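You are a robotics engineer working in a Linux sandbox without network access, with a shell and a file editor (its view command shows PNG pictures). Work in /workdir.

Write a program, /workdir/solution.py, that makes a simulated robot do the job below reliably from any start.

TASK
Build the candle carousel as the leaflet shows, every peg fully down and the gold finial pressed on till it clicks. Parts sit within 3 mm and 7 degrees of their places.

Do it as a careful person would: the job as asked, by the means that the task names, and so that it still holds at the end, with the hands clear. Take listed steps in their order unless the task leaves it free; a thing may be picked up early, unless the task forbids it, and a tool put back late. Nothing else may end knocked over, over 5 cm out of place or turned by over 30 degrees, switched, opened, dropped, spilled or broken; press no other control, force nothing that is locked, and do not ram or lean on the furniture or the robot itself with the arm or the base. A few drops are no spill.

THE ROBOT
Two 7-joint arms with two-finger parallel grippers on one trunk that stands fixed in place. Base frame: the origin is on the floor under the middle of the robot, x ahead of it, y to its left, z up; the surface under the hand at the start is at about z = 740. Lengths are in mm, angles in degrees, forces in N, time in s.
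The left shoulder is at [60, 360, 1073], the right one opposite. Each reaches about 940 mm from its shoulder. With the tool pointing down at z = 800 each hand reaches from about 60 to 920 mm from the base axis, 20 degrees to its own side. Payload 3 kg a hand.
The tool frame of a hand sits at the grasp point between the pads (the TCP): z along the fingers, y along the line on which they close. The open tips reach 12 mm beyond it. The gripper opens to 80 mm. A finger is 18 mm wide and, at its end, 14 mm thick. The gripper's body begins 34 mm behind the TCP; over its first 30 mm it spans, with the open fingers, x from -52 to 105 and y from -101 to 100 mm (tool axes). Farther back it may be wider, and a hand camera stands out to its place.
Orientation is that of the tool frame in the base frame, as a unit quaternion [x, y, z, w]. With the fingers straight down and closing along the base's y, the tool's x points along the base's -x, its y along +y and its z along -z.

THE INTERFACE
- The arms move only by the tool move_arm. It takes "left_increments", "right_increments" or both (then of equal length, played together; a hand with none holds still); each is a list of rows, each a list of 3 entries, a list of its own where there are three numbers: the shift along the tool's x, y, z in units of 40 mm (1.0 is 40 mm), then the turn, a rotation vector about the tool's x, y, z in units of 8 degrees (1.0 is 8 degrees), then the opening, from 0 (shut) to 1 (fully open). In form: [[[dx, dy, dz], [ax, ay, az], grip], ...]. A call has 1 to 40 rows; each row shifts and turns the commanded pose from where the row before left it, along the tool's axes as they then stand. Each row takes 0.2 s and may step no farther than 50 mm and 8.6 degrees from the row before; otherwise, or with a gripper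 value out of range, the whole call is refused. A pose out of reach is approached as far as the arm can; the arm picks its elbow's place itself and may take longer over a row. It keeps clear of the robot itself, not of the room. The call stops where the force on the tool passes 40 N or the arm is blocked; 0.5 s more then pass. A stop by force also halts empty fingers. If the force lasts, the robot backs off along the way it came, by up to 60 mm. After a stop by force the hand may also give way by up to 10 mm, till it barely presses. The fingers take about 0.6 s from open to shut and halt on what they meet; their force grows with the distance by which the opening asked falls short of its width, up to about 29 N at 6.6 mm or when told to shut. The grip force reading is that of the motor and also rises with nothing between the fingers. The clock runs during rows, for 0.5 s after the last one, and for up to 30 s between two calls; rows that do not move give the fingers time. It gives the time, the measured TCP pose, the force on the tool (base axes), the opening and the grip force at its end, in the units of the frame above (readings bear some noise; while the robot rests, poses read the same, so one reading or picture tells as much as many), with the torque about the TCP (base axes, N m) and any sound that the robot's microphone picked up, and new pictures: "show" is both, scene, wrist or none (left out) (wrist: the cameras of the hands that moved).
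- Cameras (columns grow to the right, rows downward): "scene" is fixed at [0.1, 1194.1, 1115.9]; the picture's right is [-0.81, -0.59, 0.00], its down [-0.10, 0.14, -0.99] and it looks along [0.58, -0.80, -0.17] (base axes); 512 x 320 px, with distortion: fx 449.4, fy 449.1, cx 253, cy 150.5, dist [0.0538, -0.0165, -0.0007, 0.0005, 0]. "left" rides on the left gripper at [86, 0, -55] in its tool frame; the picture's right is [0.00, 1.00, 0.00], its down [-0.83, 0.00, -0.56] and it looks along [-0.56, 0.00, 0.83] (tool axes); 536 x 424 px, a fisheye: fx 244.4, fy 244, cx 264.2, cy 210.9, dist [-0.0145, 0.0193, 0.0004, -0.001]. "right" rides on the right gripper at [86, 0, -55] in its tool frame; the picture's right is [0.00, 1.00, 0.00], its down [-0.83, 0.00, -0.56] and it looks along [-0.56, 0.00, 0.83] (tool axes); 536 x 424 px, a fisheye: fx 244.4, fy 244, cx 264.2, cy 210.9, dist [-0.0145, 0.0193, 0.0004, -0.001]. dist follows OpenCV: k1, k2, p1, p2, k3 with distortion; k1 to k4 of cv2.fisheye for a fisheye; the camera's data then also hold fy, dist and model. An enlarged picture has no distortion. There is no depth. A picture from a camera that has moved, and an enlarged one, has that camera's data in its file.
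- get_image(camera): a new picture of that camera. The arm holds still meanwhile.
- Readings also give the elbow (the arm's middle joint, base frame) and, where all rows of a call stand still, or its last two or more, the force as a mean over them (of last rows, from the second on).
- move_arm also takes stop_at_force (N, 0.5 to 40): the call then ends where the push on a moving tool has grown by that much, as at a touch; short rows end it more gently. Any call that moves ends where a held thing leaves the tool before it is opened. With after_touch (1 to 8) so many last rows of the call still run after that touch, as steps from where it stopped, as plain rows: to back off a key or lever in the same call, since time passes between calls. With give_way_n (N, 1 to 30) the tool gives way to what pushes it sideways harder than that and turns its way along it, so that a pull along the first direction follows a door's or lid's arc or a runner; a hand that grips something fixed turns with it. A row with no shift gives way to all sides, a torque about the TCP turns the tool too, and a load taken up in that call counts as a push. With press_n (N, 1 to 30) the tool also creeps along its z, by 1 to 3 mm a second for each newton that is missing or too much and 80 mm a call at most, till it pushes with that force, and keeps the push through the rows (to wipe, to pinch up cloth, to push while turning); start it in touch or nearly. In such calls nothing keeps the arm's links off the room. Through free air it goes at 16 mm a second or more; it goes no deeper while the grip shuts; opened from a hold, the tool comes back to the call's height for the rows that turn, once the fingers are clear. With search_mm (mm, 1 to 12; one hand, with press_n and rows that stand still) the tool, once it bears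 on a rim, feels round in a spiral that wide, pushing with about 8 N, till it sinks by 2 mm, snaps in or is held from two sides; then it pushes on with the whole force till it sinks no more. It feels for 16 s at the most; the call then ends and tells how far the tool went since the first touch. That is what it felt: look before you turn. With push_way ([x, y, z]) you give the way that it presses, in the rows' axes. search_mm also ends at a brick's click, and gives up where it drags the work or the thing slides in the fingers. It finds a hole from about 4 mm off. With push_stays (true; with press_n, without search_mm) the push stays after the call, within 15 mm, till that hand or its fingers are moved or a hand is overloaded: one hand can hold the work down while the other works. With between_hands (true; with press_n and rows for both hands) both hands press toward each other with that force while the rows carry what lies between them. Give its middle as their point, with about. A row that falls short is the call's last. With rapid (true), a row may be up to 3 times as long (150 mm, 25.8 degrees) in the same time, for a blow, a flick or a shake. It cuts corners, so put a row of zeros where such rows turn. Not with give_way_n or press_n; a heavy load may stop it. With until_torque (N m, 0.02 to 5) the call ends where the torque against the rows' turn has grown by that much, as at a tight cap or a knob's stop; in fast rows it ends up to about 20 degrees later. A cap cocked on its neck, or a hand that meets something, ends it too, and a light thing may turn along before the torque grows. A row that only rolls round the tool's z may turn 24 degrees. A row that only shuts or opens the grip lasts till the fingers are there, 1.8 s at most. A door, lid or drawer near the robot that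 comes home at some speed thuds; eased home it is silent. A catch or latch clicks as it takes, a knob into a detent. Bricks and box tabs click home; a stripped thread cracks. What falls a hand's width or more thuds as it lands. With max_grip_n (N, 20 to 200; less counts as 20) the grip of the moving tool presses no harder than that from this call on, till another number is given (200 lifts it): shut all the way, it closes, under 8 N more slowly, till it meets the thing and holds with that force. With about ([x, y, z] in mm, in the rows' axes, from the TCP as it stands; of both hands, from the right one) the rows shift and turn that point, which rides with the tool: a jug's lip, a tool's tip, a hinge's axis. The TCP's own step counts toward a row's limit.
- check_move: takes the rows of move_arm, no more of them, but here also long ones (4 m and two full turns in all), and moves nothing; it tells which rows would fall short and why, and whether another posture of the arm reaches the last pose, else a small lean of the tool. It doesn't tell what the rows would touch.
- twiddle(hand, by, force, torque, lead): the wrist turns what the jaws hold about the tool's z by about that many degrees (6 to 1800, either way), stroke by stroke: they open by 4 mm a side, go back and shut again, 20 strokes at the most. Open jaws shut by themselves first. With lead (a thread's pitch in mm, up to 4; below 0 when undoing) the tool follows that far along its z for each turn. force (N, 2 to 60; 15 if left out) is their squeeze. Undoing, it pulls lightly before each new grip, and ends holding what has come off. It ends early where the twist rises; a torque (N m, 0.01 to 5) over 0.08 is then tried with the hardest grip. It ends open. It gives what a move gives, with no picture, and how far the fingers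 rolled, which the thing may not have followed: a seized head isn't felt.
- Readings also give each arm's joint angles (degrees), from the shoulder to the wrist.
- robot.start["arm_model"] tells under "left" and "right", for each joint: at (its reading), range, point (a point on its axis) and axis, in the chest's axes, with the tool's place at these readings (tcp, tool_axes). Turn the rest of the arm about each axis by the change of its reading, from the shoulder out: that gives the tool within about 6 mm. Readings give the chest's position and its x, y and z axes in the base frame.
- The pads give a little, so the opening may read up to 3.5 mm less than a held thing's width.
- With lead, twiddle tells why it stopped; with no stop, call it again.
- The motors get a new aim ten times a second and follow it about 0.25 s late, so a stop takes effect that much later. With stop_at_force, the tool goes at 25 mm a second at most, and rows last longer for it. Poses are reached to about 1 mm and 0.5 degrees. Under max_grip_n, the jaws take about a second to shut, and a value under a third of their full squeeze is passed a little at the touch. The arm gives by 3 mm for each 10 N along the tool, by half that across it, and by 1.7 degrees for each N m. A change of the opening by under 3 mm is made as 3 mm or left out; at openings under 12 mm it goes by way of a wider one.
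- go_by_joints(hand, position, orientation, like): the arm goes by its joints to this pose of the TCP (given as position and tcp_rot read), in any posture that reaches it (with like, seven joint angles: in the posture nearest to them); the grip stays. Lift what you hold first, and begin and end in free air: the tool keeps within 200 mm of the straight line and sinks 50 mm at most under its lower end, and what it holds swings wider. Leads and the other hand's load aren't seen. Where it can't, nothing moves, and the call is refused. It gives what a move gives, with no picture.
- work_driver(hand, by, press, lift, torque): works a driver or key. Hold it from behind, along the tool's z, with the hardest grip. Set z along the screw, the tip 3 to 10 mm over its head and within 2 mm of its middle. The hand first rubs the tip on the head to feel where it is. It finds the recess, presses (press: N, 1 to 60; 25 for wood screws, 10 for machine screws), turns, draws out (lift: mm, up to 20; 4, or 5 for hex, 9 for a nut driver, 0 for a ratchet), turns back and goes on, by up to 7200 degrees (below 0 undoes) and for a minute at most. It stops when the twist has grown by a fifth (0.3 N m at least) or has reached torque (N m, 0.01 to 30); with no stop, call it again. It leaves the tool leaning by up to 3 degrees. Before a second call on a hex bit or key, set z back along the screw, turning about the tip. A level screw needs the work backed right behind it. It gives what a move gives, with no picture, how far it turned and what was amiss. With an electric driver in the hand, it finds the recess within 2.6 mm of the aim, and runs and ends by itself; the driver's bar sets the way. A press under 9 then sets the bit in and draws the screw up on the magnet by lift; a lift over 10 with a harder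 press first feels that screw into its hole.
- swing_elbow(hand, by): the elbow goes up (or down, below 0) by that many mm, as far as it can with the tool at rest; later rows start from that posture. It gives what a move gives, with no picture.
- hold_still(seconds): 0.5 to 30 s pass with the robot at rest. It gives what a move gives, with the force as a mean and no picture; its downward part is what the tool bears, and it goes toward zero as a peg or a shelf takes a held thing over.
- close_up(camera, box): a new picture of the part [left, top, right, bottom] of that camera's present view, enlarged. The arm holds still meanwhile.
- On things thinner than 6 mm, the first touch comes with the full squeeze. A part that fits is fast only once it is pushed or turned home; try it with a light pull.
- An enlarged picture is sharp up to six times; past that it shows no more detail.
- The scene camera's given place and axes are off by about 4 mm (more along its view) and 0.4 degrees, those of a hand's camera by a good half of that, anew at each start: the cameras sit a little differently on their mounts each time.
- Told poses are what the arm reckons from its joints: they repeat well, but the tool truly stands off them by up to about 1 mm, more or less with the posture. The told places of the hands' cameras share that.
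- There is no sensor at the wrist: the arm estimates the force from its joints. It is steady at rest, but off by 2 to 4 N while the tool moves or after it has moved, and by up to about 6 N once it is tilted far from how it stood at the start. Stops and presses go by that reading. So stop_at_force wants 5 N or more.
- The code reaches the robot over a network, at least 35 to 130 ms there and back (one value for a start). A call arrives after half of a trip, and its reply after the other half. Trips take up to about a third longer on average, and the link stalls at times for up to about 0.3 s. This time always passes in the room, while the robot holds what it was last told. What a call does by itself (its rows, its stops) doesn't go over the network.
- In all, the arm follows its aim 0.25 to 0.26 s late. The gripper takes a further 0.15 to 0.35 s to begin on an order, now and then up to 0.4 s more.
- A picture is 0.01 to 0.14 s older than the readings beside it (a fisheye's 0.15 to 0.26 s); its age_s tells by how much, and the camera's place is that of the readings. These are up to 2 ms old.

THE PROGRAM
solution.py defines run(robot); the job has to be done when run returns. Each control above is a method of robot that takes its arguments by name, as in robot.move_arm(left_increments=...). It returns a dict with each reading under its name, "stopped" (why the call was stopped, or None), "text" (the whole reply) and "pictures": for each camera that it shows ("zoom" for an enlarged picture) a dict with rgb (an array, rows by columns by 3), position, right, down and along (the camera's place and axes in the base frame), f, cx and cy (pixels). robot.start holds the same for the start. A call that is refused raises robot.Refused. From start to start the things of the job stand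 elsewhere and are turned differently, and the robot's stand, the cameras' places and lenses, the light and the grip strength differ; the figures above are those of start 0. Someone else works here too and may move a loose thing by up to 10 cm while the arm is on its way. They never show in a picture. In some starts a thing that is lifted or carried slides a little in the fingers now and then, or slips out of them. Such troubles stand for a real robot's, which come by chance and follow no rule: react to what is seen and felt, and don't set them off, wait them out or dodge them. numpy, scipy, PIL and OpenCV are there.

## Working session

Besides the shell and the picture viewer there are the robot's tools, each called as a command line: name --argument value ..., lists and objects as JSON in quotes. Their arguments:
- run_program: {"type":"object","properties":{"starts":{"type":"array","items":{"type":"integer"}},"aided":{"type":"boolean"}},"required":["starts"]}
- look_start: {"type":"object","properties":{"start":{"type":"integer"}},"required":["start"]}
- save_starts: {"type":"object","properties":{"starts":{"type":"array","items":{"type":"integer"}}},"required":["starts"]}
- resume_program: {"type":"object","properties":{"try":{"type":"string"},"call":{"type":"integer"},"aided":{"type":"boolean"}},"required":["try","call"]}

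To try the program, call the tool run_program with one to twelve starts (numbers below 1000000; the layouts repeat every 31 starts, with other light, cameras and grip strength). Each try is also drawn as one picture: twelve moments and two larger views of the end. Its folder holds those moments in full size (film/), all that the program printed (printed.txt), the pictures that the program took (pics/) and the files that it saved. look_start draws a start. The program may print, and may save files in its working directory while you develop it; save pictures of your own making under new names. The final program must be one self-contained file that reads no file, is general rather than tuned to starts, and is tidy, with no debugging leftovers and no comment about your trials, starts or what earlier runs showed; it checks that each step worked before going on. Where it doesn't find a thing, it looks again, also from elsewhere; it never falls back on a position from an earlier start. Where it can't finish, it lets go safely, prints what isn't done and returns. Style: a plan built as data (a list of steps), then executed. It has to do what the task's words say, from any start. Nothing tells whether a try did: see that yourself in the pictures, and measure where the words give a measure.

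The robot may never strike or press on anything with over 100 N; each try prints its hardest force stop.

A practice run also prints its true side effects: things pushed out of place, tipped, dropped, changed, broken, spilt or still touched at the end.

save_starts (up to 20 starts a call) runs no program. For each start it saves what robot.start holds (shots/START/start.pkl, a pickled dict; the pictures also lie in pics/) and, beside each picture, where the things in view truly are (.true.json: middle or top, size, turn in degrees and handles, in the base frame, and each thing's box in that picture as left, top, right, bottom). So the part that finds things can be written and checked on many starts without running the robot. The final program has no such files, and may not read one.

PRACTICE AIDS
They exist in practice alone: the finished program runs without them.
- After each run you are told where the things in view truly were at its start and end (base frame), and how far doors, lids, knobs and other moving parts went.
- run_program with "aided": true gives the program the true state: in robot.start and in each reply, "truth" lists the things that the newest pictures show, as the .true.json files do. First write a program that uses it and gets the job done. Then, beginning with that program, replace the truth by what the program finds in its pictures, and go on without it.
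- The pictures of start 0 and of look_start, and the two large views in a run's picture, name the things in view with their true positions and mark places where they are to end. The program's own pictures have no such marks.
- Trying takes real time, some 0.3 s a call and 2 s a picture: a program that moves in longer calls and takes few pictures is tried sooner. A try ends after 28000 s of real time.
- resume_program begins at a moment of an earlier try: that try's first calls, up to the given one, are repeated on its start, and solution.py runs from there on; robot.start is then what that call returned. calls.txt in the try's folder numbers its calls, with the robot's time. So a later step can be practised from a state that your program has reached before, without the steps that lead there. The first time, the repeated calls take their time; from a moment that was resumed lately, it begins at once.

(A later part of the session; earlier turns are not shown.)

```bash
cd /workdir && cat src/g_kinds.py src/h_scene.py src/i_grips.py
```

```text
# ---------------------------------------------------------------- the kinds of things

FREE, FLAT = (6, 6, 6, 20, 20, 20), (6, 6, 0.3, 0.2, 0.2, 10)


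@dataclass(eq=False)
class Kind:
    """What all things of one sort share."""
    name: str
    shape: Shape
    count: int
    fold: int            # it looks the same after 1 / fold of a turn; 0 for a round thing
    key: tuple           # a point in it and that point's ink, to tell where to search
    rests: np.ndarray    # the ways it comes to rest
    pitch: float = 3.0   # the search's step
    slack: tuple = FREE
    yaws: float = 360    # the range of headings that is searched

    @cached_property
    def points(self):
        return np.vstack([self.shape.skin[:, :3], self.shape.edges[:, :3]])

    @cached_property
    def radius(self):
        return norm(self.points - self.shape.middle, axis=1).max()

    @cached_property
    def resting(self):
        """Its poses on a surface at height 0, with the key point over the origin."""
        poses = []
        for rest in self.rests:
            points, key = carry(rest, self.points), carry(rest, self.key[:3])
            span = self.yaws if abs(rest[2, 2]) < 0.999 or self.fold == 1 else 360 / self.fold if self.fold else 1
            step = np.degrees(1.7 * self.pitch / norm((points - key)[:, :2], axis=1).max())
            yaws = turn('z', np.arange(-span / 2, span / 2, step))
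            poses.append(yaws @ shift(-key[0], -key[1], -points[:, 2].min()) @ rest)
        return np.concatenate(poses)


def tipped(*degrees, axis='y'):
    return turn(axis, np.array(degrees, float))


LEAFLET = Kind('leaflet', leaflet_shape(), 1, 1, (30, 0, 55, WHITE), tipped(0), 12, FLAT, 50)
LEFT_TRAY = Kind('left tray', left_tray_shape(), 1, 1, (-30, 20, 8, WOOD), tipped(0), 12, FLAT)
RIGHT_TRAY = Kind('right tray', right_tray_shape(), 1, 1, (0, -20, 8, WOOD), tipped(0), 12, FLAT)
PLINTH = Kind('plinth', plinth_shape(), 1, 3, (60, 35, 20, WOOD), tipped(0), 6, FLAT)
TURNTABLE = Kind('turntable', turntable_shape(), 1, 3, (0, 0, 25, GREEN), tipped(0, 18, 110), 6)
SNOWMAN = Kind('snowman', snowman_shape(), 3, 0, (0, 0, 22, WHITE), tipped(0, 68, 94))
PILLAR = Kind('pillar', pillar_shape(), 3, 0, (0, 0, 52, RED), tipped(0, 90))
CANDLE = Kind('candle', candle_shape(), 3, 0, (0, 0, 35, WHITE), tipped(0, 90))
CANOPY = Kind('canopy', canopy_shape(), 1, 3, (0, 0, 8, WOOD), tipped(0), 5)
HUB = Kind('hub', hub_shape(), 1, 6, (0, 0, 12, RED), tipped(0, 14, 90, 162), 4)
FINIAL = Kind('finial', finial_shape(), 1, 0, (0, 0, 24, GOLD), tipped(0, 84))
VANE = Kind('vane', vane_shape(), 6, 1, (50, 0, 5, WOOD),
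            tipped(8, -5, 3, 0, -7, -6) @ tipped(-31, -81, 158, 131, 90, -125, axis='x'), 4.5)
FITTINGS = LEAFLET, LEFT_TRAY, RIGHT_TRAY, PLINTH
PARTS = TURNTABLE, HUB, PILLAR, CANOPY, FINIAL, SNOWMAN, CANDLE, VANE

# Where the trays hold parts, and how well a picture must bear out that one is there.
HOLDERS = {TURNTABLE: (LEFT_TRAY, product(shift(85, 66, 9), round_about(12)[:4]), 0.4),
           PILLAR: (LEFT_TRAY, shift([-115, -60, -5], 90, 9), 0.15),
           CANOPY: (LEFT_TRAY, shift([5], -52, 16), 0.4),
           CANDLE: (RIGHT_TRAY, shift([-115, -65, -15], -60, 8.5), 0.2),
           VANE: (RIGHT_TRAY, shift(np.arange(-125, 126, 50), 110, 23.6) @ turn('z', -90) @ turn('y', 3), 0.38)}


# ---------------------------------------------------------------- what is where

TABLE = 740.0
CORNER, CELLS = np.array([250, -900]), np.array([1000, 1800])


@dataclass(eq=False)
class Thing:
    kind: Kind
    T: np.ndarray
    state: str = 'loose'    # or 'held', 'built' or 'lost'
    base: 'Thing' = None    # what it has been set into

    @property
    def middle(self):
        return carry(self.T, self.kind.shape.middle)

    @property
    def points(self):
        return carry(self.T, self.kind.points)

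    def rests_on(self, other):
        return self is other or (self.base is not None and self.base.rests_on(other))


def cells(points):
    """The points' places in a map of the table, one cell to the millimetre."""
    return tuple(np.moveaxis(np.clip(points[..., :2] - CORNER, 0, CELLS - 1).astype(int), -1, 0))


def disc(radius):
    return cv2.getStructuringElement(cv2.MORPH_ELLIPSE, (2 * int(radius) + 1,) * 2)


def relief(things):
    """The map of the height of whatever is uppermost."""
    heights = np.full(CELLS, TABLE, np.float32)
    for thing in things:
        points = thing.points
        np.maximum.at(heights, cells(points), points[:, 2])
    return cv2.morphologyEx(heights, cv2.MORPH_CLOSE, np.ones((5, 5), np.uint8))


def solids_of(things, near, within=120):
    close = [t for t in things if norm((t.middle - near)[:2]) < t.kind.radius + within]
    return np.concatenate([NOTHING] + [place_planes(t.T, t.kind.shape.solids) for t in close])


def surfaced(kind, T, eye, others):
    """The pose, brought toward the eye if it is sunk into the table or a tray."""
    points, floor = carry(T, kind.points), TABLE
    for tray in others:
        if tray.kind in (LEFT_TRAY, RIGHT_TRAY) and kind not in FITTINGS:
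            floor = floor + 8 * (np.abs(carry(inv(tray.T), points)[:, :2]) < (146, 126)).all(1)
    way = eye - points.mean(0)
    return pose(at=way / max(way[2], 0.5 * norm(way)) * max(0, (floor - 1 - points[:, 2]).max())) @ T


def refine(kind, T, views, others, spread, slack):
    """How well the pictures bear out the best pose near T, and that pose."""
    solids = solids_of(others, carry(T, kind.shape.middle))
    T = polish(kind.shape, T, views, spread * 0.7 ** np.arange(1 + np.log(0.75 / spread) // np.log(0.7)), slack, solids)
    T = fit(kind.shape, T, views, (1.0, 0.6), np.array(slack) / 3, solids)
    shown = max(view.visible(carry(T, kind.points[::9]), solids).mean() for view in views)
    score = rate(kind.shape, T[None], views, 0.8, solids, 300)[0] * min(1, shown / 0.6) * (1 - 0.2 * (T[2, 2] < -0.4))
    return score, surfaced(kind, T, np.mean([view.eye for view in views], 0), others)


def distinct(kind, poses, count):
    """The first so many of the poses that differ from each other."""
    chosen, marks = [], kind.points[::len(kind.points) // 8] * ((1, 1, 1) if kind.fold else (0, 0, 1))
    for T in poses:
        if all(norm(carry(T, marks) - carry(other, marks), axis=1).mean() > 2 * kind.pitch for other in chosen):
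            chosen.append(T)
        if len(chosen) == count:
            break
    return chosen


class Scene:
    """The table and the things that have been found on it."""

    def __init__(self):
        self.things, self.table = [], np.ones(CELLS, np.uint8)
        self.ghosts = []    # finds that a closer look did not bear out

    def all(self, *kinds, state=None):
        return [t for t in self.things if t.kind in kinds and state in (None, t.state)]

    def but(self, *things):
        return [t for t in self.things if t not in things and t.state in ('loose', 'built')]

    def move(self, thing, T):
        """Gives a thing a new pose; what is built on it goes along."""
        change = T @ inv(thing.T)
        for other in self.things:
            if other.rests_on(thing):
                other.T = change @ other.T

    def forget(self, things):
        self.things = [t for t in self.things if t not in things]

    def find_table(self, views):
        """Marks the table's top: the outline round its blue."""
        points = np.dstack([*(np.indices(CELLS // 2) * 2 + CORNER[:, None, None] + 1), np.full(CELLS // 2, TABLE)])
        blue = sum(view.look_up(view.paint, BLUE, points) * view.holds(view.project(points)) for view in views)
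        blue = cv2.morphologyEx(cv2.morphologyEx(np.uint8(blue > 0.6), cv2.MORPH_OPEN, disc(4)), cv2.MORPH_CLOSE, disc(20))
        _, labels, stats, _ = cv2.connectedComponentsWithStats(blue)
        large = np.uint8((stats[labels, 4] > 0.2 * stats[1:, 4].max()) & (labels > 0))
        self.table = cv2.fillConvexPoly(self.table * 0, 2 * cv2.convexHull(cv2.findNonZero(large)), 1)

    def guesses(self, kind, views, things):
        """The resting poses of a kind that the pictures bear out best."""
        spots = np.mgrid[0:CELLS[0]:kind.pitch, 0:CELLS[1]:kind.pitch].reshape(2, -1).T + CORNER
        spots = spots[cv2.dilate(self.table, disc(8))[cells(spots)] > 0]
        floor = relief([t for t in things if (t.kind in FITTINGS or t.base) and kind not in FITTINGS])[cells(spots)]
        spots = np.column_stack([spots, floor])[floor < TABLE + 40]
        likely = np.zeros(len(spots), bool)
        for height in np.unique(carry(kind.resting, kind.key[:3])[:, 2].round()):
            keys = spots + height * UP
            for view in views:
                paint = view.look_up(view.paint, kind.key[3], keys + prism(ring(8, 5), 0, 0)[:5, None]).max(0)
                keep = view.holds(view.project(keys)) & (paint > 0.5) & ~likely
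                for thing in things:
                    keep[keep] = ~hidden(keys[keep] + 6 * UP, view.eye, place_planes(thing.T, thing.kind.shape.solids))
                likely |= keep
        spots, found = spots[likely], []
        block = np.unique(spots[:, :2] // (40 * kind.pitch), axis=0, return_inverse=True)[1]
        for i in np.unique(block):
            group = spots[block == i]
            group = group[np.argsort(norm(group - group.mean(0), axis=1))]
            for rest in kind.resting:
                poses = pose(at=group) @ rest
                score = rate(kind.shape, poses, views, 0.6 * kind.pitch, count=60) * (1 - 0.2 * (rest[2, 2] < -0.4))
                found.append((score.max(), poses[score.argmax()]))
        return [T for _, T in sorted(found, key=lambda pair: -pair[0])]

    def is_taken(self, kind, T):
        """Whether the pose is off the table, runs into something or is that of a thing that is known already."""
        others = [t for t in self.but() if (t.kind in FITTINGS) == (kind in FITTINGS)]
        solids, points = solids_of(others, carry(T, kind.shape.middle), kind.radius), carry(T, kind.shape.skin[::7, :3])
        gap = depths(solids, points).min(0, initial=99)
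        twins = [t for t in others + self.ghosts if t.kind is kind and norm(t.middle - points.mean(0)) < 40]
        return ((gap < 2).mean() > 0.3 or (gap < -3).mean() > 0.04 or self.table[cells(points)].mean() < 0.45
                or any((cKDTree(t.points[:, :2]).query(points[:, :2])[0] < 3).mean() > 0.7 for t in twins))

    def accept(self, kind, poses, views, spread, slack, least):
        """Refines the poses and keeps the best as things."""
        rated = [refine(kind, T, views, self.but(), spread, slack) for T in poses]
        for score, T in sorted(rated, key=lambda pair: -pair[0]):
            if not self.is_taken(kind, T): LOG.append((kind.name, score, T, len(self.all(kind)) < kind.count and score > least))  #DEV
            if score > least and len(self.all(kind)) < kind.count and not self.is_taken(kind, T):
                self.things.append(Thing(kind, T))

    def correct(self, thing, poses, views, least=0.2):
        """Moves a tray or the plinth to the best fit near some poses; tells whether the pictures bear that out."""
        score, T = max((refine(thing.kind, T, views, self.but(thing), 3, FLAT) for T in poses), key=lambda pair: pair[0])
        LOG.append((thing.kind.name, score, T, 'correct'))  #DEV
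        if score > least:
            likes = T @ round_about(thing.kind.fold)
            self.move(thing, likes[apart(likes, thing.T)[1].argmin()])
        return score > least

    def follow(self, thing, views):
        """Checks that a tray or the plinth is still in its place, and finds it again if it is not."""
        if not self.correct(thing, [thing.T], views, 0.3):
            others = [t for t in self.but() if not t.rests_on(thing)]
            self.correct(thing, distinct(thing.kind, self.guesses(thing.kind, views, others)[:400], 12), views, 0.3)

    def review(self, thing, views):
        """Corrects a thing's pose from close pictures; tells whether it is there."""
        kind, others = thing.kind, self.but(thing)
        score, thing.T = refine(kind, thing.T, views, others, 2, FREE)
        LOG.append((kind.name, score, thing.T, 'review'))  #DEV
        if score < 0.45 or (kind is VANE and thing.T[2, 2] < 0.99):
            guesses = [T for T in self.guesses(kind, views, others) if norm(carry(T, kind.shape.middle) - thing.middle) < 30]
            rated = [refine(kind, T, views, others, kind.pitch, FREE) for T in distinct(kind, guesses, 10)]
            score, thing.T = max(rated + [(score, thing.T)], key=lambda pair: pair[0])
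            LOG.append((kind.name, score, thing.T, 'again'))  #DEV
        thing.T = fit(kind.shape, thing.T, views, (0.5, 0.3), FREE, solids_of(others, thing.middle))
        return score > 0.38

    def search(self, kind, views, least=0.27):
        """Adds the things of a kind that are still missing and that the pictures show; tells if all are known."""
        if len(self.all(kind)) == kind.count:
            return True
        tray, holders, enough = HOLDERS.get(kind, (None, (), 0))
        self.accept(kind, [t.T @ holder for t in self.all(tray) for holder in holders], views, 1.5, FLAT, enough)
        missing = kind.count - len(self.all(kind))
        if missing:
            guesses = (T for T in self.guesses(kind, views, self.but())[:400] if not self.is_taken(kind, T))
            self.accept(kind, distinct(kind, guesses, 8 + 8 * missing), views, kind.pitch, kind.slack, least)
        return len(self.all(kind)) == kind.count
LOG=[]  #DEV


# ---------------------------------------------------------------- ways to hold the parts

# The tool's pose in the part's axes as the fingers begin to close, and once the part has come to rest in them.
GRIP = np.dtype([('tool', float, (4, 4)), ('held', float, (4, 4)), ('width', int), ('opening', int), ('cost', float),
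                 ('firm', bool)])
FLIPS = round_about(2)
ANY, STEEP = np.arange(-90, 91, 15), np.arange(-45, 46, 15)


def across_axis(height, width, fold=0, cost=0.0, pitches=ANY, backs=(0, 3, 6), frame=SAME):
    """Grips across a turned part's axis; pitched ones are also drawn back from it, for a part that lies."""
    frames = turn('z', np.arange(0, 360 / fold if fold else 1, 15)) @ shift(z=height) @ frame
    return [(tool, tool, width, width + 10, cost + (back / 7) ** 2, True)
            for pitch in pitches for back in (backs if abs(pitch) >= 30 else backs[:1])
            for tool in frames @ shift(back * np.sign(pitch)) @ turn('y', pitch) @ DOWN @ shift(z=-2)]


def across_bar(frames, width, cost=0.0, rolls=(0,), backs=(0, 3, 6), pitches=STEEP, skews=(0,), firm=True):
    """Grips that close along a frame's y and come from its z; rolled or skewed ones turn the bar square as they close."""
    grips = []
    for pitch, back, roll, skew in combinations(pitches, backs, rolls, skews):
        tails = shift(z=back) @ turn('y', pitch) @ DOWN @ shift(z=-2) @ FLIPS
        opening = width + (10 if firm else 7) + (7 if width < 3 else 0) + min(abs(roll), 20) // 4 + abs(skew) // 3
        price = cost + (back / 7) ** 2 + min(abs(roll) / 13, 1.8) ** 2 + (skew / 18) ** 2
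        grips += [(tool, held, width, opening, price, firm)
                  for tool, held in zip(product(frames, turn('x', roll), turn('z', skew), tails), product(frames, tails))]
    return grips


def by_tenon():
    """Grips on the two ends of a vane's tenon, with the inner finger just clear of the bar."""
    grips = []
    for pitch in ANY:
        c, s = np.cos(np.radians(pitch)), abs(np.sin(np.radians(pitch)))
        tcp = shift(np.sign(pitch) * max(0, 12 * s - 9 * c - 2.5), 0, 1.5 + 12 * c + 9 * s)
        tools = turn('x', 180) @ turn('z', 90) @ tcp @ turn('y', pitch) @ DOWN @ FLIPS
        grips += [(tool, tool, 10, 20, 1.5, False) for tool in tools]
    return grips


def pinches(heights, width, cost=0.0):
    """Rough grips on a round part that lies: shallow, skewed or off the middle of the pads."""
    return across_bar(shift(z=heights) @ turn('y', 90), width, cost, backs=(3, 6.5), skews=(0, -15, 15, -30, 30), firm=False)


def families(kind):
    """The grips on a kind of part that are tried first."""
    if kind is VANE:
        blade = shift(86, 0, 4.7) @ tipped(-60, 120, axis='x') @ shift(z=9)
        sides = shift(20, 0, 5) @ tipped(90, -90, 180, axis='x')
        return (across_bar(shift([13, 18, 23], 0, 5), 9, 0, (0, -8, 8, -16, 16, -22, 22))
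                + across_bar(sides, 10, 0.5, (0, -8, 8, -16, 16), (3, 6), (-30, -15, 0, 15, 30))
                + across_bar(blade, 2, 0, (0, -10, 10, -20, 20, -28, 28), (0, 3), (-30, 0, 30), firm=False) + by_tenon())
    return {PLINTH: across_bar(turn('z', 60) @ shift(74, 0, 31) @ round_about(24)[:12], 21, backs=(0,)),
            TURNTABLE: across_axis(122, 6, 3, 0.3, STEEP, (0,)) + across_axis(70, 12, 3, 0, ANY, (0,)),
            SNOWMAN: across_axis(42, 19) + across_axis(22, 23, cost=0.5),
            PILLAR: across_axis(85, 17) + across_axis(52, 17, cost=0.2),
            CANDLE: across_axis(43, 13) + across_axis(50, 13, cost=0.4) + across_axis(30, 13, cost=0.3),
            CANOPY: across_bar(shift(44, 0, 6), 25, backs=(0, 3)),
            HUB: across_axis(15, 56, 6, backs=(0,)) + across_axis(9, 56, 6, 1, STEEP, (0,), DOWN),
            FINIAL: across_axis(25, 20)}[kind]


def rough_families(kind):
    """The grips that only serve to get a part out of an awkward place."""
    if kind is VANE:
        bar = product(shift([1, 9, 17, 25, 33], 0, 5), tipped(0, 90, -90, 180, axis='x'))
        options = {'backs': (5, 8.5), 'pitches': (-40, -20, 0, 20, 40), 'firm': False}
        return (across_bar(bar, 10, 0, (0, -15, 15, -30, 30, 45), skews=(0, -20, 20), **options)
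                + across_bar(shift(z=-1) @ tipped(90, -90, axis='x'), 22, 0, (0, -15, 15), **options))
    ends = across_bar(shift(z=30) @ turn('x', 90), 60, 2, backs=(3, 6), firm=False)
    return {SNOWMAN: pinches([15, 21], 23) + pinches([38, 44], 19, 0.3) + pinches([61], 12, 0.6) + pinches([0], 6, 1) + ends,
            FINIAL: pinches([20, 25, 30], 20) + pinches([2], 15, 1),
            PILLAR: pinches([18, 52, 86], 17), CANDLE: pinches([12, 28, 44], 13)}.get(kind, [])


@cache
def grips_of(kind, rough=False):
    """The grips on a kind of part in which only the pads touch it."""
    grips = np.array(rough_families(kind) if rough else families(kind), GRIP)
    held, first, index = unique_holds(grips)
    clear = []
    for T, width in zip(held, grips['width'][first].tolist()):
        gaps = depths(np.concatenate([hand_shape(width).solids, CAMERA.solids]), carry(inv(T), kind.points[::3])).min(1)
        clear.append(gaps[:4].min() > -0.7 and gaps[4:].min() > 4)
    return grips[np.array(clear, bool)[index]]


def unique_holds(grips):
    """The different ways in which the grips end up, the first grip of each, and which one each grip has."""
    held, first, index = np.unique(grips['held'].round(3) + 0.0, axis=0, return_index=True, return_inverse=True)
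    return held, first, index.ravel()


def likenesses(kind):
    """The turns after which a part looks the same."""
    return round_about(kind.fold or 24)


def levelled(kind, T):
    """The same pose; a round part's is turned about its axis so that its y is level."""
    return T if kind.fold else T @ turn('z', np.degrees(np.arctan2(T[2, 1], T[2, 0])))
```

```bash
cd /workdir && cat src/j_plan.py src/k_work.py
```

```text
# ---------------------------------------------------------------- the plan

@dataclass(eq=False)
class Step:
    """One line of the leaflet: the parts of a kind go into their seats in a base."""
    kind: Kind
    base: Kind
    seats: np.ndarray    # the parts' poses in the base's axes
    depth: float         # how far a part goes in
    gap: float = 20      # the height over the hole from which the camera sees both
    push: float = 12     # the force that seats it (N)
    clicks: bool = False


def in_ring(radius, count, start, z):
    return round_about(count, start) @ shift(radius, 0, z)


PLAN = [Step(TURNTABLE, PLINTH, in_ring(0, 1, 0, 8), 12, gap=45),
        Step(SNOWMAN, TURNTABLE, in_ring(30, 3, 60, 15), 10),
        Step(PILLAR, PLINTH, in_ring(68, 3, 0, 8), 12),
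        Step(CANDLE, PLINTH, in_ring(74, 3, 60, 20), 13),
        Step(CANOPY, PLINTH, in_ring(0, 1, 0, 100), 48, gap=30),
        Step(HUB, PLINTH, in_ring(0, 1, 30, 130), 18, gap=45),
        Step(FINIAL, HUB, in_ring(0, 1, 0, 24), 9, push=34, clicks=True),
        Step(VANE, HUB, in_ring(19, 6, 0, 24), 12)]


def seats_of(scene, step):
    """The seats of a step in the base frame, upright."""
    base = scene.all(step.base)[0]
    return pose(at=(base.T @ step.seats)[:, :3, 3]) @ turn('z', heading(base.T) + heading(step.seats))


def free_seats(scene, step):
    built = scene.all(step.kind, state='built')
    return np.array([T for T in seats_of(scene, step) if all(norm((T - t.T)[:3, 3]) > 9 for t in built)])


# ---------------------------------------------------------------- choosing a grasp

APPROACH = 22    # how far the fingers come in along their own line


class Room:
    """The space that the things leave for a hand that comes from above."""

    def __init__(self, things):
        maps = [relief(things)]
        for growth in (1, 2, 3, 4, 5):
            maps.append(cv2.dilate(maps[-1], disc(growth)))
        self.maps = np.stack(maps[1:])

    def rise(self, poses, points, level=-1):
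        """How far the poses must rise for the points to pass over everything."""
        P = carry(poses, points)
        return (self.maps[level][cells(P)] - P[..., 2]).max()

    def crowding(self, poses, points):
        """A cost for how near the hand's points come to things; infinite where they would touch."""
        P, body = carry(poses.astype(np.float32), points.astype(np.float32)), points[:, 2] < -33
        (i, j), cost = cells(P), np.zeros(len(poses))
        for level, price in ((2, 0.3), (1, 1.0), (0, np.inf)):
            margin = np.where(body, 4 + 3 * level, 0.7 + 0.8 * level)
            cost[(self.maps[level + 2 * body, i, j] + margin > P[..., 2]).any(1)] = price
        return cost

    def cost(self, arm, poses, grips, cost, around=None):
        """Adds to a cost that of each pose (one row for each grip); the hand is to come in from a way back, around."""
        tilt = angle(poses[..., :3, 2], -UP)
        cost = np.where(tilt < 91, cost + 0.6 * (tilt / 45) ** 2, np.inf)
        todo = np.isfinite(cost)
        cost[todo] += self.arm_cost(arm, poses[todo])
        for width, opening in np.unique(grips[['width', 'opening']]).tolist():
            closed, opened = hand_points(width), hand_points(opening)
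            checks = [(self, 0, opened[opened[:, 2] > 5]), (self, 0, closed[closed[:, 2] > -33]), (self, 0, opened)]
            for room, back, points in checks + [(around, APPROACH, opened)] * bool(around):
                todo = np.isfinite(cost) & ((grips['width'] == width) & (grips['opening'] == opening))[:, None]
                batches = np.array_split(poses[todo] @ shift(z=-back), 1 + todo.sum() // 200)
                cost[todo] += np.concatenate([room.crowding(batch, points) for batch in batches]) * 0.7
        return cost

    def arm_cost(self, arm, poses):
        """A cost for the arm's strain and for earlier failures at the poses; infinite where it would touch things."""
        cost = np.maximum(arm.strain(poses), arm.strain(raised(poses, 50)))
        for failure in arm.failures:
            cost += 2 * (norm((poses - failure)[:, :3] / (0.4, 0.4, 0.4, 25), axis=(1, 2)) < 1)
        wrist, forearm = arm.wrist(poses)
        rim = np.vstack([prism(ring(65, 12), -45, -45)[:12], prism(ring(30, 6), -75, -75)[:6]])
        for centre in (wrist[:, None], (wrist + 120 * forearm)[:, None]):
            cost[(self.maps[-1][cells(centre + rim)] > (centre + rim)[..., 2]).any(1)] = np.inf
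        return cost


@dataclass(eq=False)
class Grasp:
    thing: Thing
    arm: Arm
    grip: np.void
    tool: np.ndarray
    seat: np.ndarray    # the seat that it is meant for


def hands_clear(between, first, second):
    """Whether one hand keeps clear of another at each of some poses in that other's axes."""
    clear = np.ones(len(between), bool)
    for fingers, gap in ((True, 6), (False, 18)):
        tree = cKDTree(first[(first[:, 2] > -33) == fingers])
        for back in (0, 20, 45):
            distance = tree.query(carry(between[clear] @ shift(z=-back), second), distance_upper_bound=35)[0]
            clear[clear] = (distance > gap + 12 * (second[:, 2] < -33)).all(1)
    return clear


def blindness(step, grip):
    """A cost for how badly the camera sees the mouth of the hole past the part and the fingers."""
    mouth, camera = (step.kind.points[:, 2].min() - step.gap) * UP, grip['held'] @ MOUNT
    solids = np.concatenate([step.kind.shape.solids, place_planes(grip['held'], hand_shape(int(grip['width'])).solids)])
    sight = camera[:3, 3] - mouth
    slope = angle(sight, UP)
    unseen = hidden(mouth[None], camera[:3, 3], solids)[0] or angle(-sight, camera[:3, 2]) > 45
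    return 4 * unseen + ((slope - np.clip(slope, 30, 75)) / 15) ** 2


TURNINGS = product(spin(np.array([(x, y, 0) for x in range(-90, 91, 15) for y in range(-45, 46, 15)])), round_about(24), DOWN)
HANDING, DETOUR, NEVER = 6, 9, 30    # the costs of handing a vane over, of any other change of grip, and of no way


class Planner:
    """Weighs the ways to take the parts of a step and to set them in."""

    def __init__(self, scene, arms, step):
        self.scene, self.arms, self.step, self.room = scene, arms, step, Room(scene.but())
        self.grips, self.seats, self.turns = grips_of(step.kind), free_seats(scene, step), likenesses(step.kind)

    def least(self, room, arm, poses, grips, name, cost, around=None):
        """For each grip and pose of the part, the least cost of the hand there, and the part's likeness for it."""
        tools = product(poses, self.turns)[None] @ grips[name][:, None]
        cost = room.cost(arm, tools, grips, cost[:, None], around).reshape(len(grips), len(poses), -1)
        return cost.min(2), poses @ self.turns[cost.argmin(2)]

    def settings(self, arm, grips):
        """For each grip and free seat, the least cost of setting the part in, and the part's pose then."""
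        own = np.array([blindness(self.step, grip) if grip['firm'] else np.inf for grip in grips])
        return self.least(self.room, arm, self.seats, grips, 'held', own)

    @cached_property
    def direct(self):
        """For each arm, grip and free seat, the cost of setting the part in at once."""
        _, first, index = unique_holds(self.grips)
        return np.array([self.settings(arm, self.grips[first])[0][index] for arm in self.arms])

    @cached_property
    def onward(self):
        """The same, if the grip may be changed on the way."""
        best = np.minimum(self.direct.min(1, keepdims=True), 10)
        handed = np.where(self.grips['firm'], np.inf, HANDING)[:, None] + best[::-1]
        return np.minimum(np.minimum(self.direct, handed), DETOUR + best.min(0))

    def takings(self, thing, grips, last):
        """For each arm and grip, the least cost of taking the thing, and the tool's pose then."""
        others, T = self.scene.but(thing), levelled(thing.kind, thing.T)[None]
        room, around = Room(others), Room(others + [thing])
        cost, poses = zip(*[self.least(room, arm, T, grips, 'tool', grips['cost'], around) for arm in self.arms])
        cost, tools = np.array(cost)[..., 0], np.array(poses)[:, :, 0] @ grips['tool']
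        if last:
            cost += np.minimum(apart(last.tool, tools)[1] / 40, 1.5)
            cost[int(last.arm is self.arms[0])] += 1.5
        return cost, tools

    def choose(self, things, last=None):
        """The best grasp that leaves good seats for the other things; it keeps near the last one, if given."""
        detour = self.onward.max((0, 1))
        for grips, onward in ((self.grips, self.onward), (None, detour)):
            grips = grips_of(self.step.kind, True) if grips is None else grips
            if not len(grips):
                break
            taking, tools = map(np.array, zip(*[self.takings(thing, grips, last) for thing in things]))
            total = taking[..., None] + onward + (2 * (apart(self.seats, last.seat)[0] > 9) if last else 0)
            best = np.minimum(total.min((1, 2)), NEVER + self.onward.min((0, 1)))
            t, s = min(zip(*linear_sum_assignment(best ** 2)), key=lambda pair: best[pair])
            a, g = np.unravel_index(total[t, ..., s].argmin(), taking[t].shape)
            if np.isfinite(total[t, a, g, s]):
                return Grasp(things[t], self.arms[a], grips[g], tools[t, a, g], self.seats[s])
        return None

    def seat_for(self, arm, wanted):
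        """The pose in which to set in the part that is held, in the wanted seat if that can be done."""
        (cost,), (poses,) = self.settings(arm, arm.hold[None])
        if cost.min() > DETOUR + 4:
            return None
        return poses[np.argmin(cost + 4 * (apart(poses, wanted)[0] > 9))]

    def handover(self, giver):
        """The giver's pose and the other hand's grip for passing a part on, if that brings it nearer to its seat."""
        a = int(giver is self.arms[0])
        square = np.isclose(self.grips['tool'], self.grips['held']).all((1, 2)) & self.grips['firm']
        onward = (self.direct if giver.hold['firm'] else self.onward)[a].min(1)
        cost = np.where(square, onward + self.grips['cost'], np.inf)
        own = np.vstack([hand_points(int(giver.hold[name])) for name in ('width', 'opening')])
        plinth = self.scene.all(PLINTH)[0].T[:3, 3]
        meetings = shift(plinth[0], plinth[1] - np.copysign(170, plinth[1] - giver.load.T[1, 3]), 1030) @ TURNINGS
        best = np.inf, None
        for g in np.argsort(cost)[:np.isfinite(cost).sum()]:
            if cost[g] + 1 > best[0]:
                break
            taken = self.grips[[g] * len(self.turns)]
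            taken['tool'] = taken['held'] = self.turns @ taken['tool']
            between = inv(giver.hold['held']) @ taken['tool']
            for k in np.flatnonzero(hands_clear(between, own, hand_points(int(self.grips[g]['opening'])))):
                tools = meetings @ between[k]
                facing = unit(tools[:, :3, 2] - meetings[:, :3, 2])[:, 1] * giver.sign
                total = cost[g] + 4 * (1 - facing) + np.where((facing > 0.6) & (tools[:, 2, 2] < 0.1), 0, np.inf)
                for arm, poses in ((giver, meetings), (self.arms[a], tools)):
                    total += np.maximum(arm.strain(poses), arm.strain(poses @ shift(z=-100))) + (1 + poses[:, 2, 2]) ** 2
                if total.min() < best[0]:
                    best = total.min(), (meetings[total.argmin()], taken[k])
        return best[1]

    def spots(self, arm, count=3):
        """Flat places within easy reach, well away from anything tall."""
        heights, radius = self.room.maps[0], self.step.kind.radius
        level = (cv2.morphologyEx(heights, cv2.MORPH_GRADIENT, np.ones((3, 3))) < 1) & (heights < TABLE + 10)
        flat = cv2.distanceTransform(np.uint8(level) & cv2.erode(self.scene.table, disc(30)), cv2.DIST_L2, 5)
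        tall = (heights > TABLE + 35) | (relief(self.scene.all(PLINTH)) > TABLE)
        free = cv2.distanceTransform(np.uint8(~tall), cv2.DIST_L2, 5)
        places = np.mgrid[0:CELLS[0]:10, 0:CELLS[1]:10].reshape(2, -1).T + CORNER
        at = cells(places)
        merit = (np.minimum(flat[at], radius + 30) + 0.3 * np.minimum(free[at], 150)
                 - 0.2 * np.maximum(norm(places - arm.shoulder[:2], axis=1) - 600, 0) - 1000 * (flat[at] < 0.8 * radius))
        spots = []
        while len(spots) < count and merit.max() > -500:
            spots.append([*places[merit.argmax()], heights[at][merit.argmax()]])
            merit[norm(places - spots[-1][:2], axis=1) < 90] = -1000
        return np.reshape(spots, (-1, 3))

    def laying(self, arm, final=False, anyhow=False):
        """The pose in which to lay down the part that is held; if final, the next grip must be fit for setting it in."""
        kind = self.step.kind
        rests = kind.rests[-1:] if kind.fold == 0 else kind.rests
        if anyhow:
            rests = (DOWN @ inv(pose(arm.hold['held'][:3, :3])))[None]
        middles, lows = carry(rests, kind.shape.middle), carry(rests, kind.points)[..., 2].min(1)
        poses = product(pose(at=self.spots(arm)), round_about(8), shift(-middles[:, 0], -middles[:, 1], -lows) @ rests)
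        drops = np.array([1, 5, 10])
        (now,), (turned,) = self.least(self.room, arm, product(shift(z=drops), poses), arm.hold[None], 'held', np.zeros(1))
        now = now.reshape(len(drops), -1) + drops[:, None] / 4
        can = np.flatnonzero(np.isfinite(now.min(0)))
        if not len(can):
            return None if final or anyhow else self.laying(arm, anyhow=True)
        later = np.full(len(can), float(NEVER))
        for hand, onward in zip(self.arms, (self.direct if final else self.onward).min(2)):
            useful = onward < DETOUR + self.direct.min()
            if useful.any():
                cost = self.grips['cost'][useful] + onward[useful]
                later = np.minimum(later, self.least(self.room, hand, poses[can], self.grips[useful], 'tool', cost)[0].min(0))
        k = np.argmin(later + now.min(0)[can])
        if final and later[k] > DETOUR + self.direct.min():
            return None
        return turned.reshape(len(drops), -1, 4, 4)[now[:, can[k]].argmin(), can[k]]


# ---------------------------------------------------------------- getting about and finding things

class Surveyor:
    """The two arms as they move over the table and look at it."""

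    def __init__(self, robot):
        self.scene, self.arms = Scene(), [Arm(robot, 'left'), Arm(robot, 'right')]

    def other(self, arm):
        return self.arms[arm is self.arms[0]]

    def holder(self):
        return next((arm for arm in self.arms if arm.load), None)

    def route(self, arm, start, end):
        """Stops that lead up from a pose, across over everything, and down to another."""
        ends = np.array([start, end])
        ends[:, 2, 3] = ends[:, 2, 3].max()
        rise = max(0, Room(self.scene.but()).rise(arm.line(*ends, 20), arm.points()) + 20)
        first, second = arm.drawn_in(raised(ends, rise))
        return first, first, second, second, end, end

    def fly(self, arm, T):
        """Takes the hand to a pose; if the arm is wound the wrong way for that, it changes its posture high up."""
        if not arm.reaches(*self.route(arm, arm.aim, T)):
            plain = arm.drawn_in(shift(*T[:2, 3], 1080) @ DOWN)
            arm.go(arm.drawn_in(raised(arm.aim, max(0, 1080 - arm.aim[2, 3]))))
            if not (arm.swing_to(plain) and arm.reaches(*self.route(arm, arm.aim, T))):
                arm.swing_to(arm.drawn_in(raised(T, max(0, 1080 - T[2, 3]))))
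        stops = self.route(arm, arm.aim, T)
        if not (arm.reaches(*stops) and arm.go(*stops)):
            raise Trouble(f'the {arm.side} hand did not get to its place')

    def park(self, arm):
        T = shift(380, 480 * arm.sign, 1080) @ DOWN
        if apart(arm.aim, T)[0] > 20:
            self.fly(arm, T)

    def travel(self, arm, T):
        """Takes the hand to a pose, by the short way if it is near and there is room."""
        distance, turning = apart(arm.aim, T)
        if distance < 60 and turning < 10 and Room(self.scene.but()).rise(arm.line(arm.aim, T, 10), arm.points(), 1) < 0:
            if arm.go(T, T, T, pace=30):
                return
        self.park(self.other(arm))
        self.fly(arm, T)

    def look(self, arm, T, region):
        """Two close pictures of a region: from beside a pose, then from the pose or as near above it as there is room."""
        room = Room(self.scene.but())
        asides = pose(at=np.outer((1, -1), 38 * unit(across(T[:3, 1], UP)))) @ T
        rises = np.array([max(0, room.rise(arm.line(P, T, 10), arm.points(), 2) + 4, room.rise(P, arm.points(), 2) + 4)
                          for P in asides])
        side = np.argmin(rises / 20 + np.minimum(arm.strain(asides), 9))
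        self.travel(arm, arm.drawn_in(raised(asides[side], rises[side])))
        views = [arm.zoom(region)]
        T = raised(T, max(0, room.rise(T, arm.points(), 2) + 4))
        over = raised(T, arm.aim[2, 3] - T[2, 3])
        if not arm.go(*[over] * int(rises[side] > 0), T, T, T, pace=30):
            raise Trouble(f'the {arm.side} hand did not get to its place')
        return views + [arm.zoom(region)]

    def sheets(self, centre, half, attempt=0, count=2):
        """Sharp pictures of the square of table round a point; each attempt takes them from other places."""
        arm, views = self.holder() or self.arms[int(centre[1] < 0)], []
        centre = np.array([*centre[:2], TABLE + 8])
        for side in (1, -1)[:count]:
            aside = carry(turn('z', 50 * attempt), (0, 100 * side * arm.sign, 0))
            self.travel(arm, arm.station(centre + aside, 390))
            views.append(arm.sheet(centre, half))
        return views

    def overview(self, attempt):
        """Finds the table, the trays, the plinth and the leaflet from high above."""
        views = []
        for arm in self.arms:
            station = arm.station(np.array([700 - 50 * attempt, (250 + 40 * attempt) * arm.sign, TABLE]), 460)
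            arm.go(raised(arm.aim, max(0, 1080 - arm.aim[2, 3])), station)
            if arm.mount is MOUNT:
                arm.calibrate()
            views.append(mosaic(arm.view(), [], np.array([700, 270 * arm.sign, TABLE + 8]), 540, 1.5))
        self.scene.find_table(views)
        return all([self.scene.search(kind, views, 0.15) for kind in FITTINGS])

    def survey(self):
        """Finds everything on the table."""
        scene = self.scene
        any(self.overview(attempt) and all(arm.mount is not MOUNT for arm in self.arms) for attempt in range(3))
        boards = sorted(scene.all(LEFT_TRAY, RIGHT_TRAY), key=lambda t: t.T[1, 3])
        if len(boards) < 2 or not scene.all(PLINTH):
            raise Trouble('the trays and the plinth were not found')
        sheets = []
        for tray, board in zip((RIGHT_TRAY, LEFT_TRAY), boards):
            sheets.append(self.sheets(board.T[:3, 3], 250))
            board.kind = tray
            scene.correct(board, product(board.T, FLIPS), sheets[-1])
            for kind in PARTS:
                if (kind in (TURNTABLE, PILLAR, CANOPY, SNOWMAN)) == (tray is LEFT_TRAY):
                    scene.search(kind, sheets[-1])
        (plinth,) = scene.all(PLINTH)
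        sheets.append(self.sheets(plinth.T[:3, 3], 150, count=1))
        scene.correct(plinth, product(plinth.T, round_about(12)[:4]), sheets[-1])
        for kind in PARTS:
            if not any(scene.search(kind, views) for views in sheets):
                self.look_for(kind)

    def scan(self, centre, attempt):
        """Looks over the table round a point, for things that have gone from there and for things that are missing."""
        scene, views = self.scene, self.sheets(centre, 250, attempt)
        for thing in scene.all(LEFT_TRAY, RIGHT_TRAY, PLINTH):
            if norm((thing.middle - centre)[:2]) < 200:
                scene.follow(thing, views)
        near = [t for t in scene.all(*PARTS, state='loose') if np.abs(t.middle - centre)[:2].max() < 220]
        scene.forget([t for t in near if refine(t.kind, t.T, views, scene.but(t), 1.5, FREE)[0] < 0.3])
        for kind in PARTS:
            scene.search(kind, views)

    def look_for(self, kind):
        """Looks for the missing things of a kind: where they were lost, then all over the table; tells if all are known."""
        scene, lost = self.scene, self.scene.all(kind, state='lost')
        scene.forget(lost)
        trays = [t.middle for t in sorted(scene.all(LEFT_TRAY, RIGHT_TRAY), key=lambda t: t.T[1, 3])]
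        places = [t.middle for t in lost] + trays[::-1 if kind in (TURNTABLE, PILLAR, CANOPY, SNOWMAN) else 1]
        plinth = scene.all(PLINTH)[0].middle
        places += [plinth * (0, 1, 1) + (trays[0][0] - 40, y, 0) for y in (0, 520, -520)]
        for attempt, centre in enumerate(places[:1] * len(lost) + places):
            if len(scene.all(kind)) < kind.count:
                self.scan(centre, attempt + len(scene.ghosts) + 1)
        if len(scene.all(kind)) < kind.count:
            scene.ghosts.clear()
        return len(scene.all(kind)) == kind.count
```

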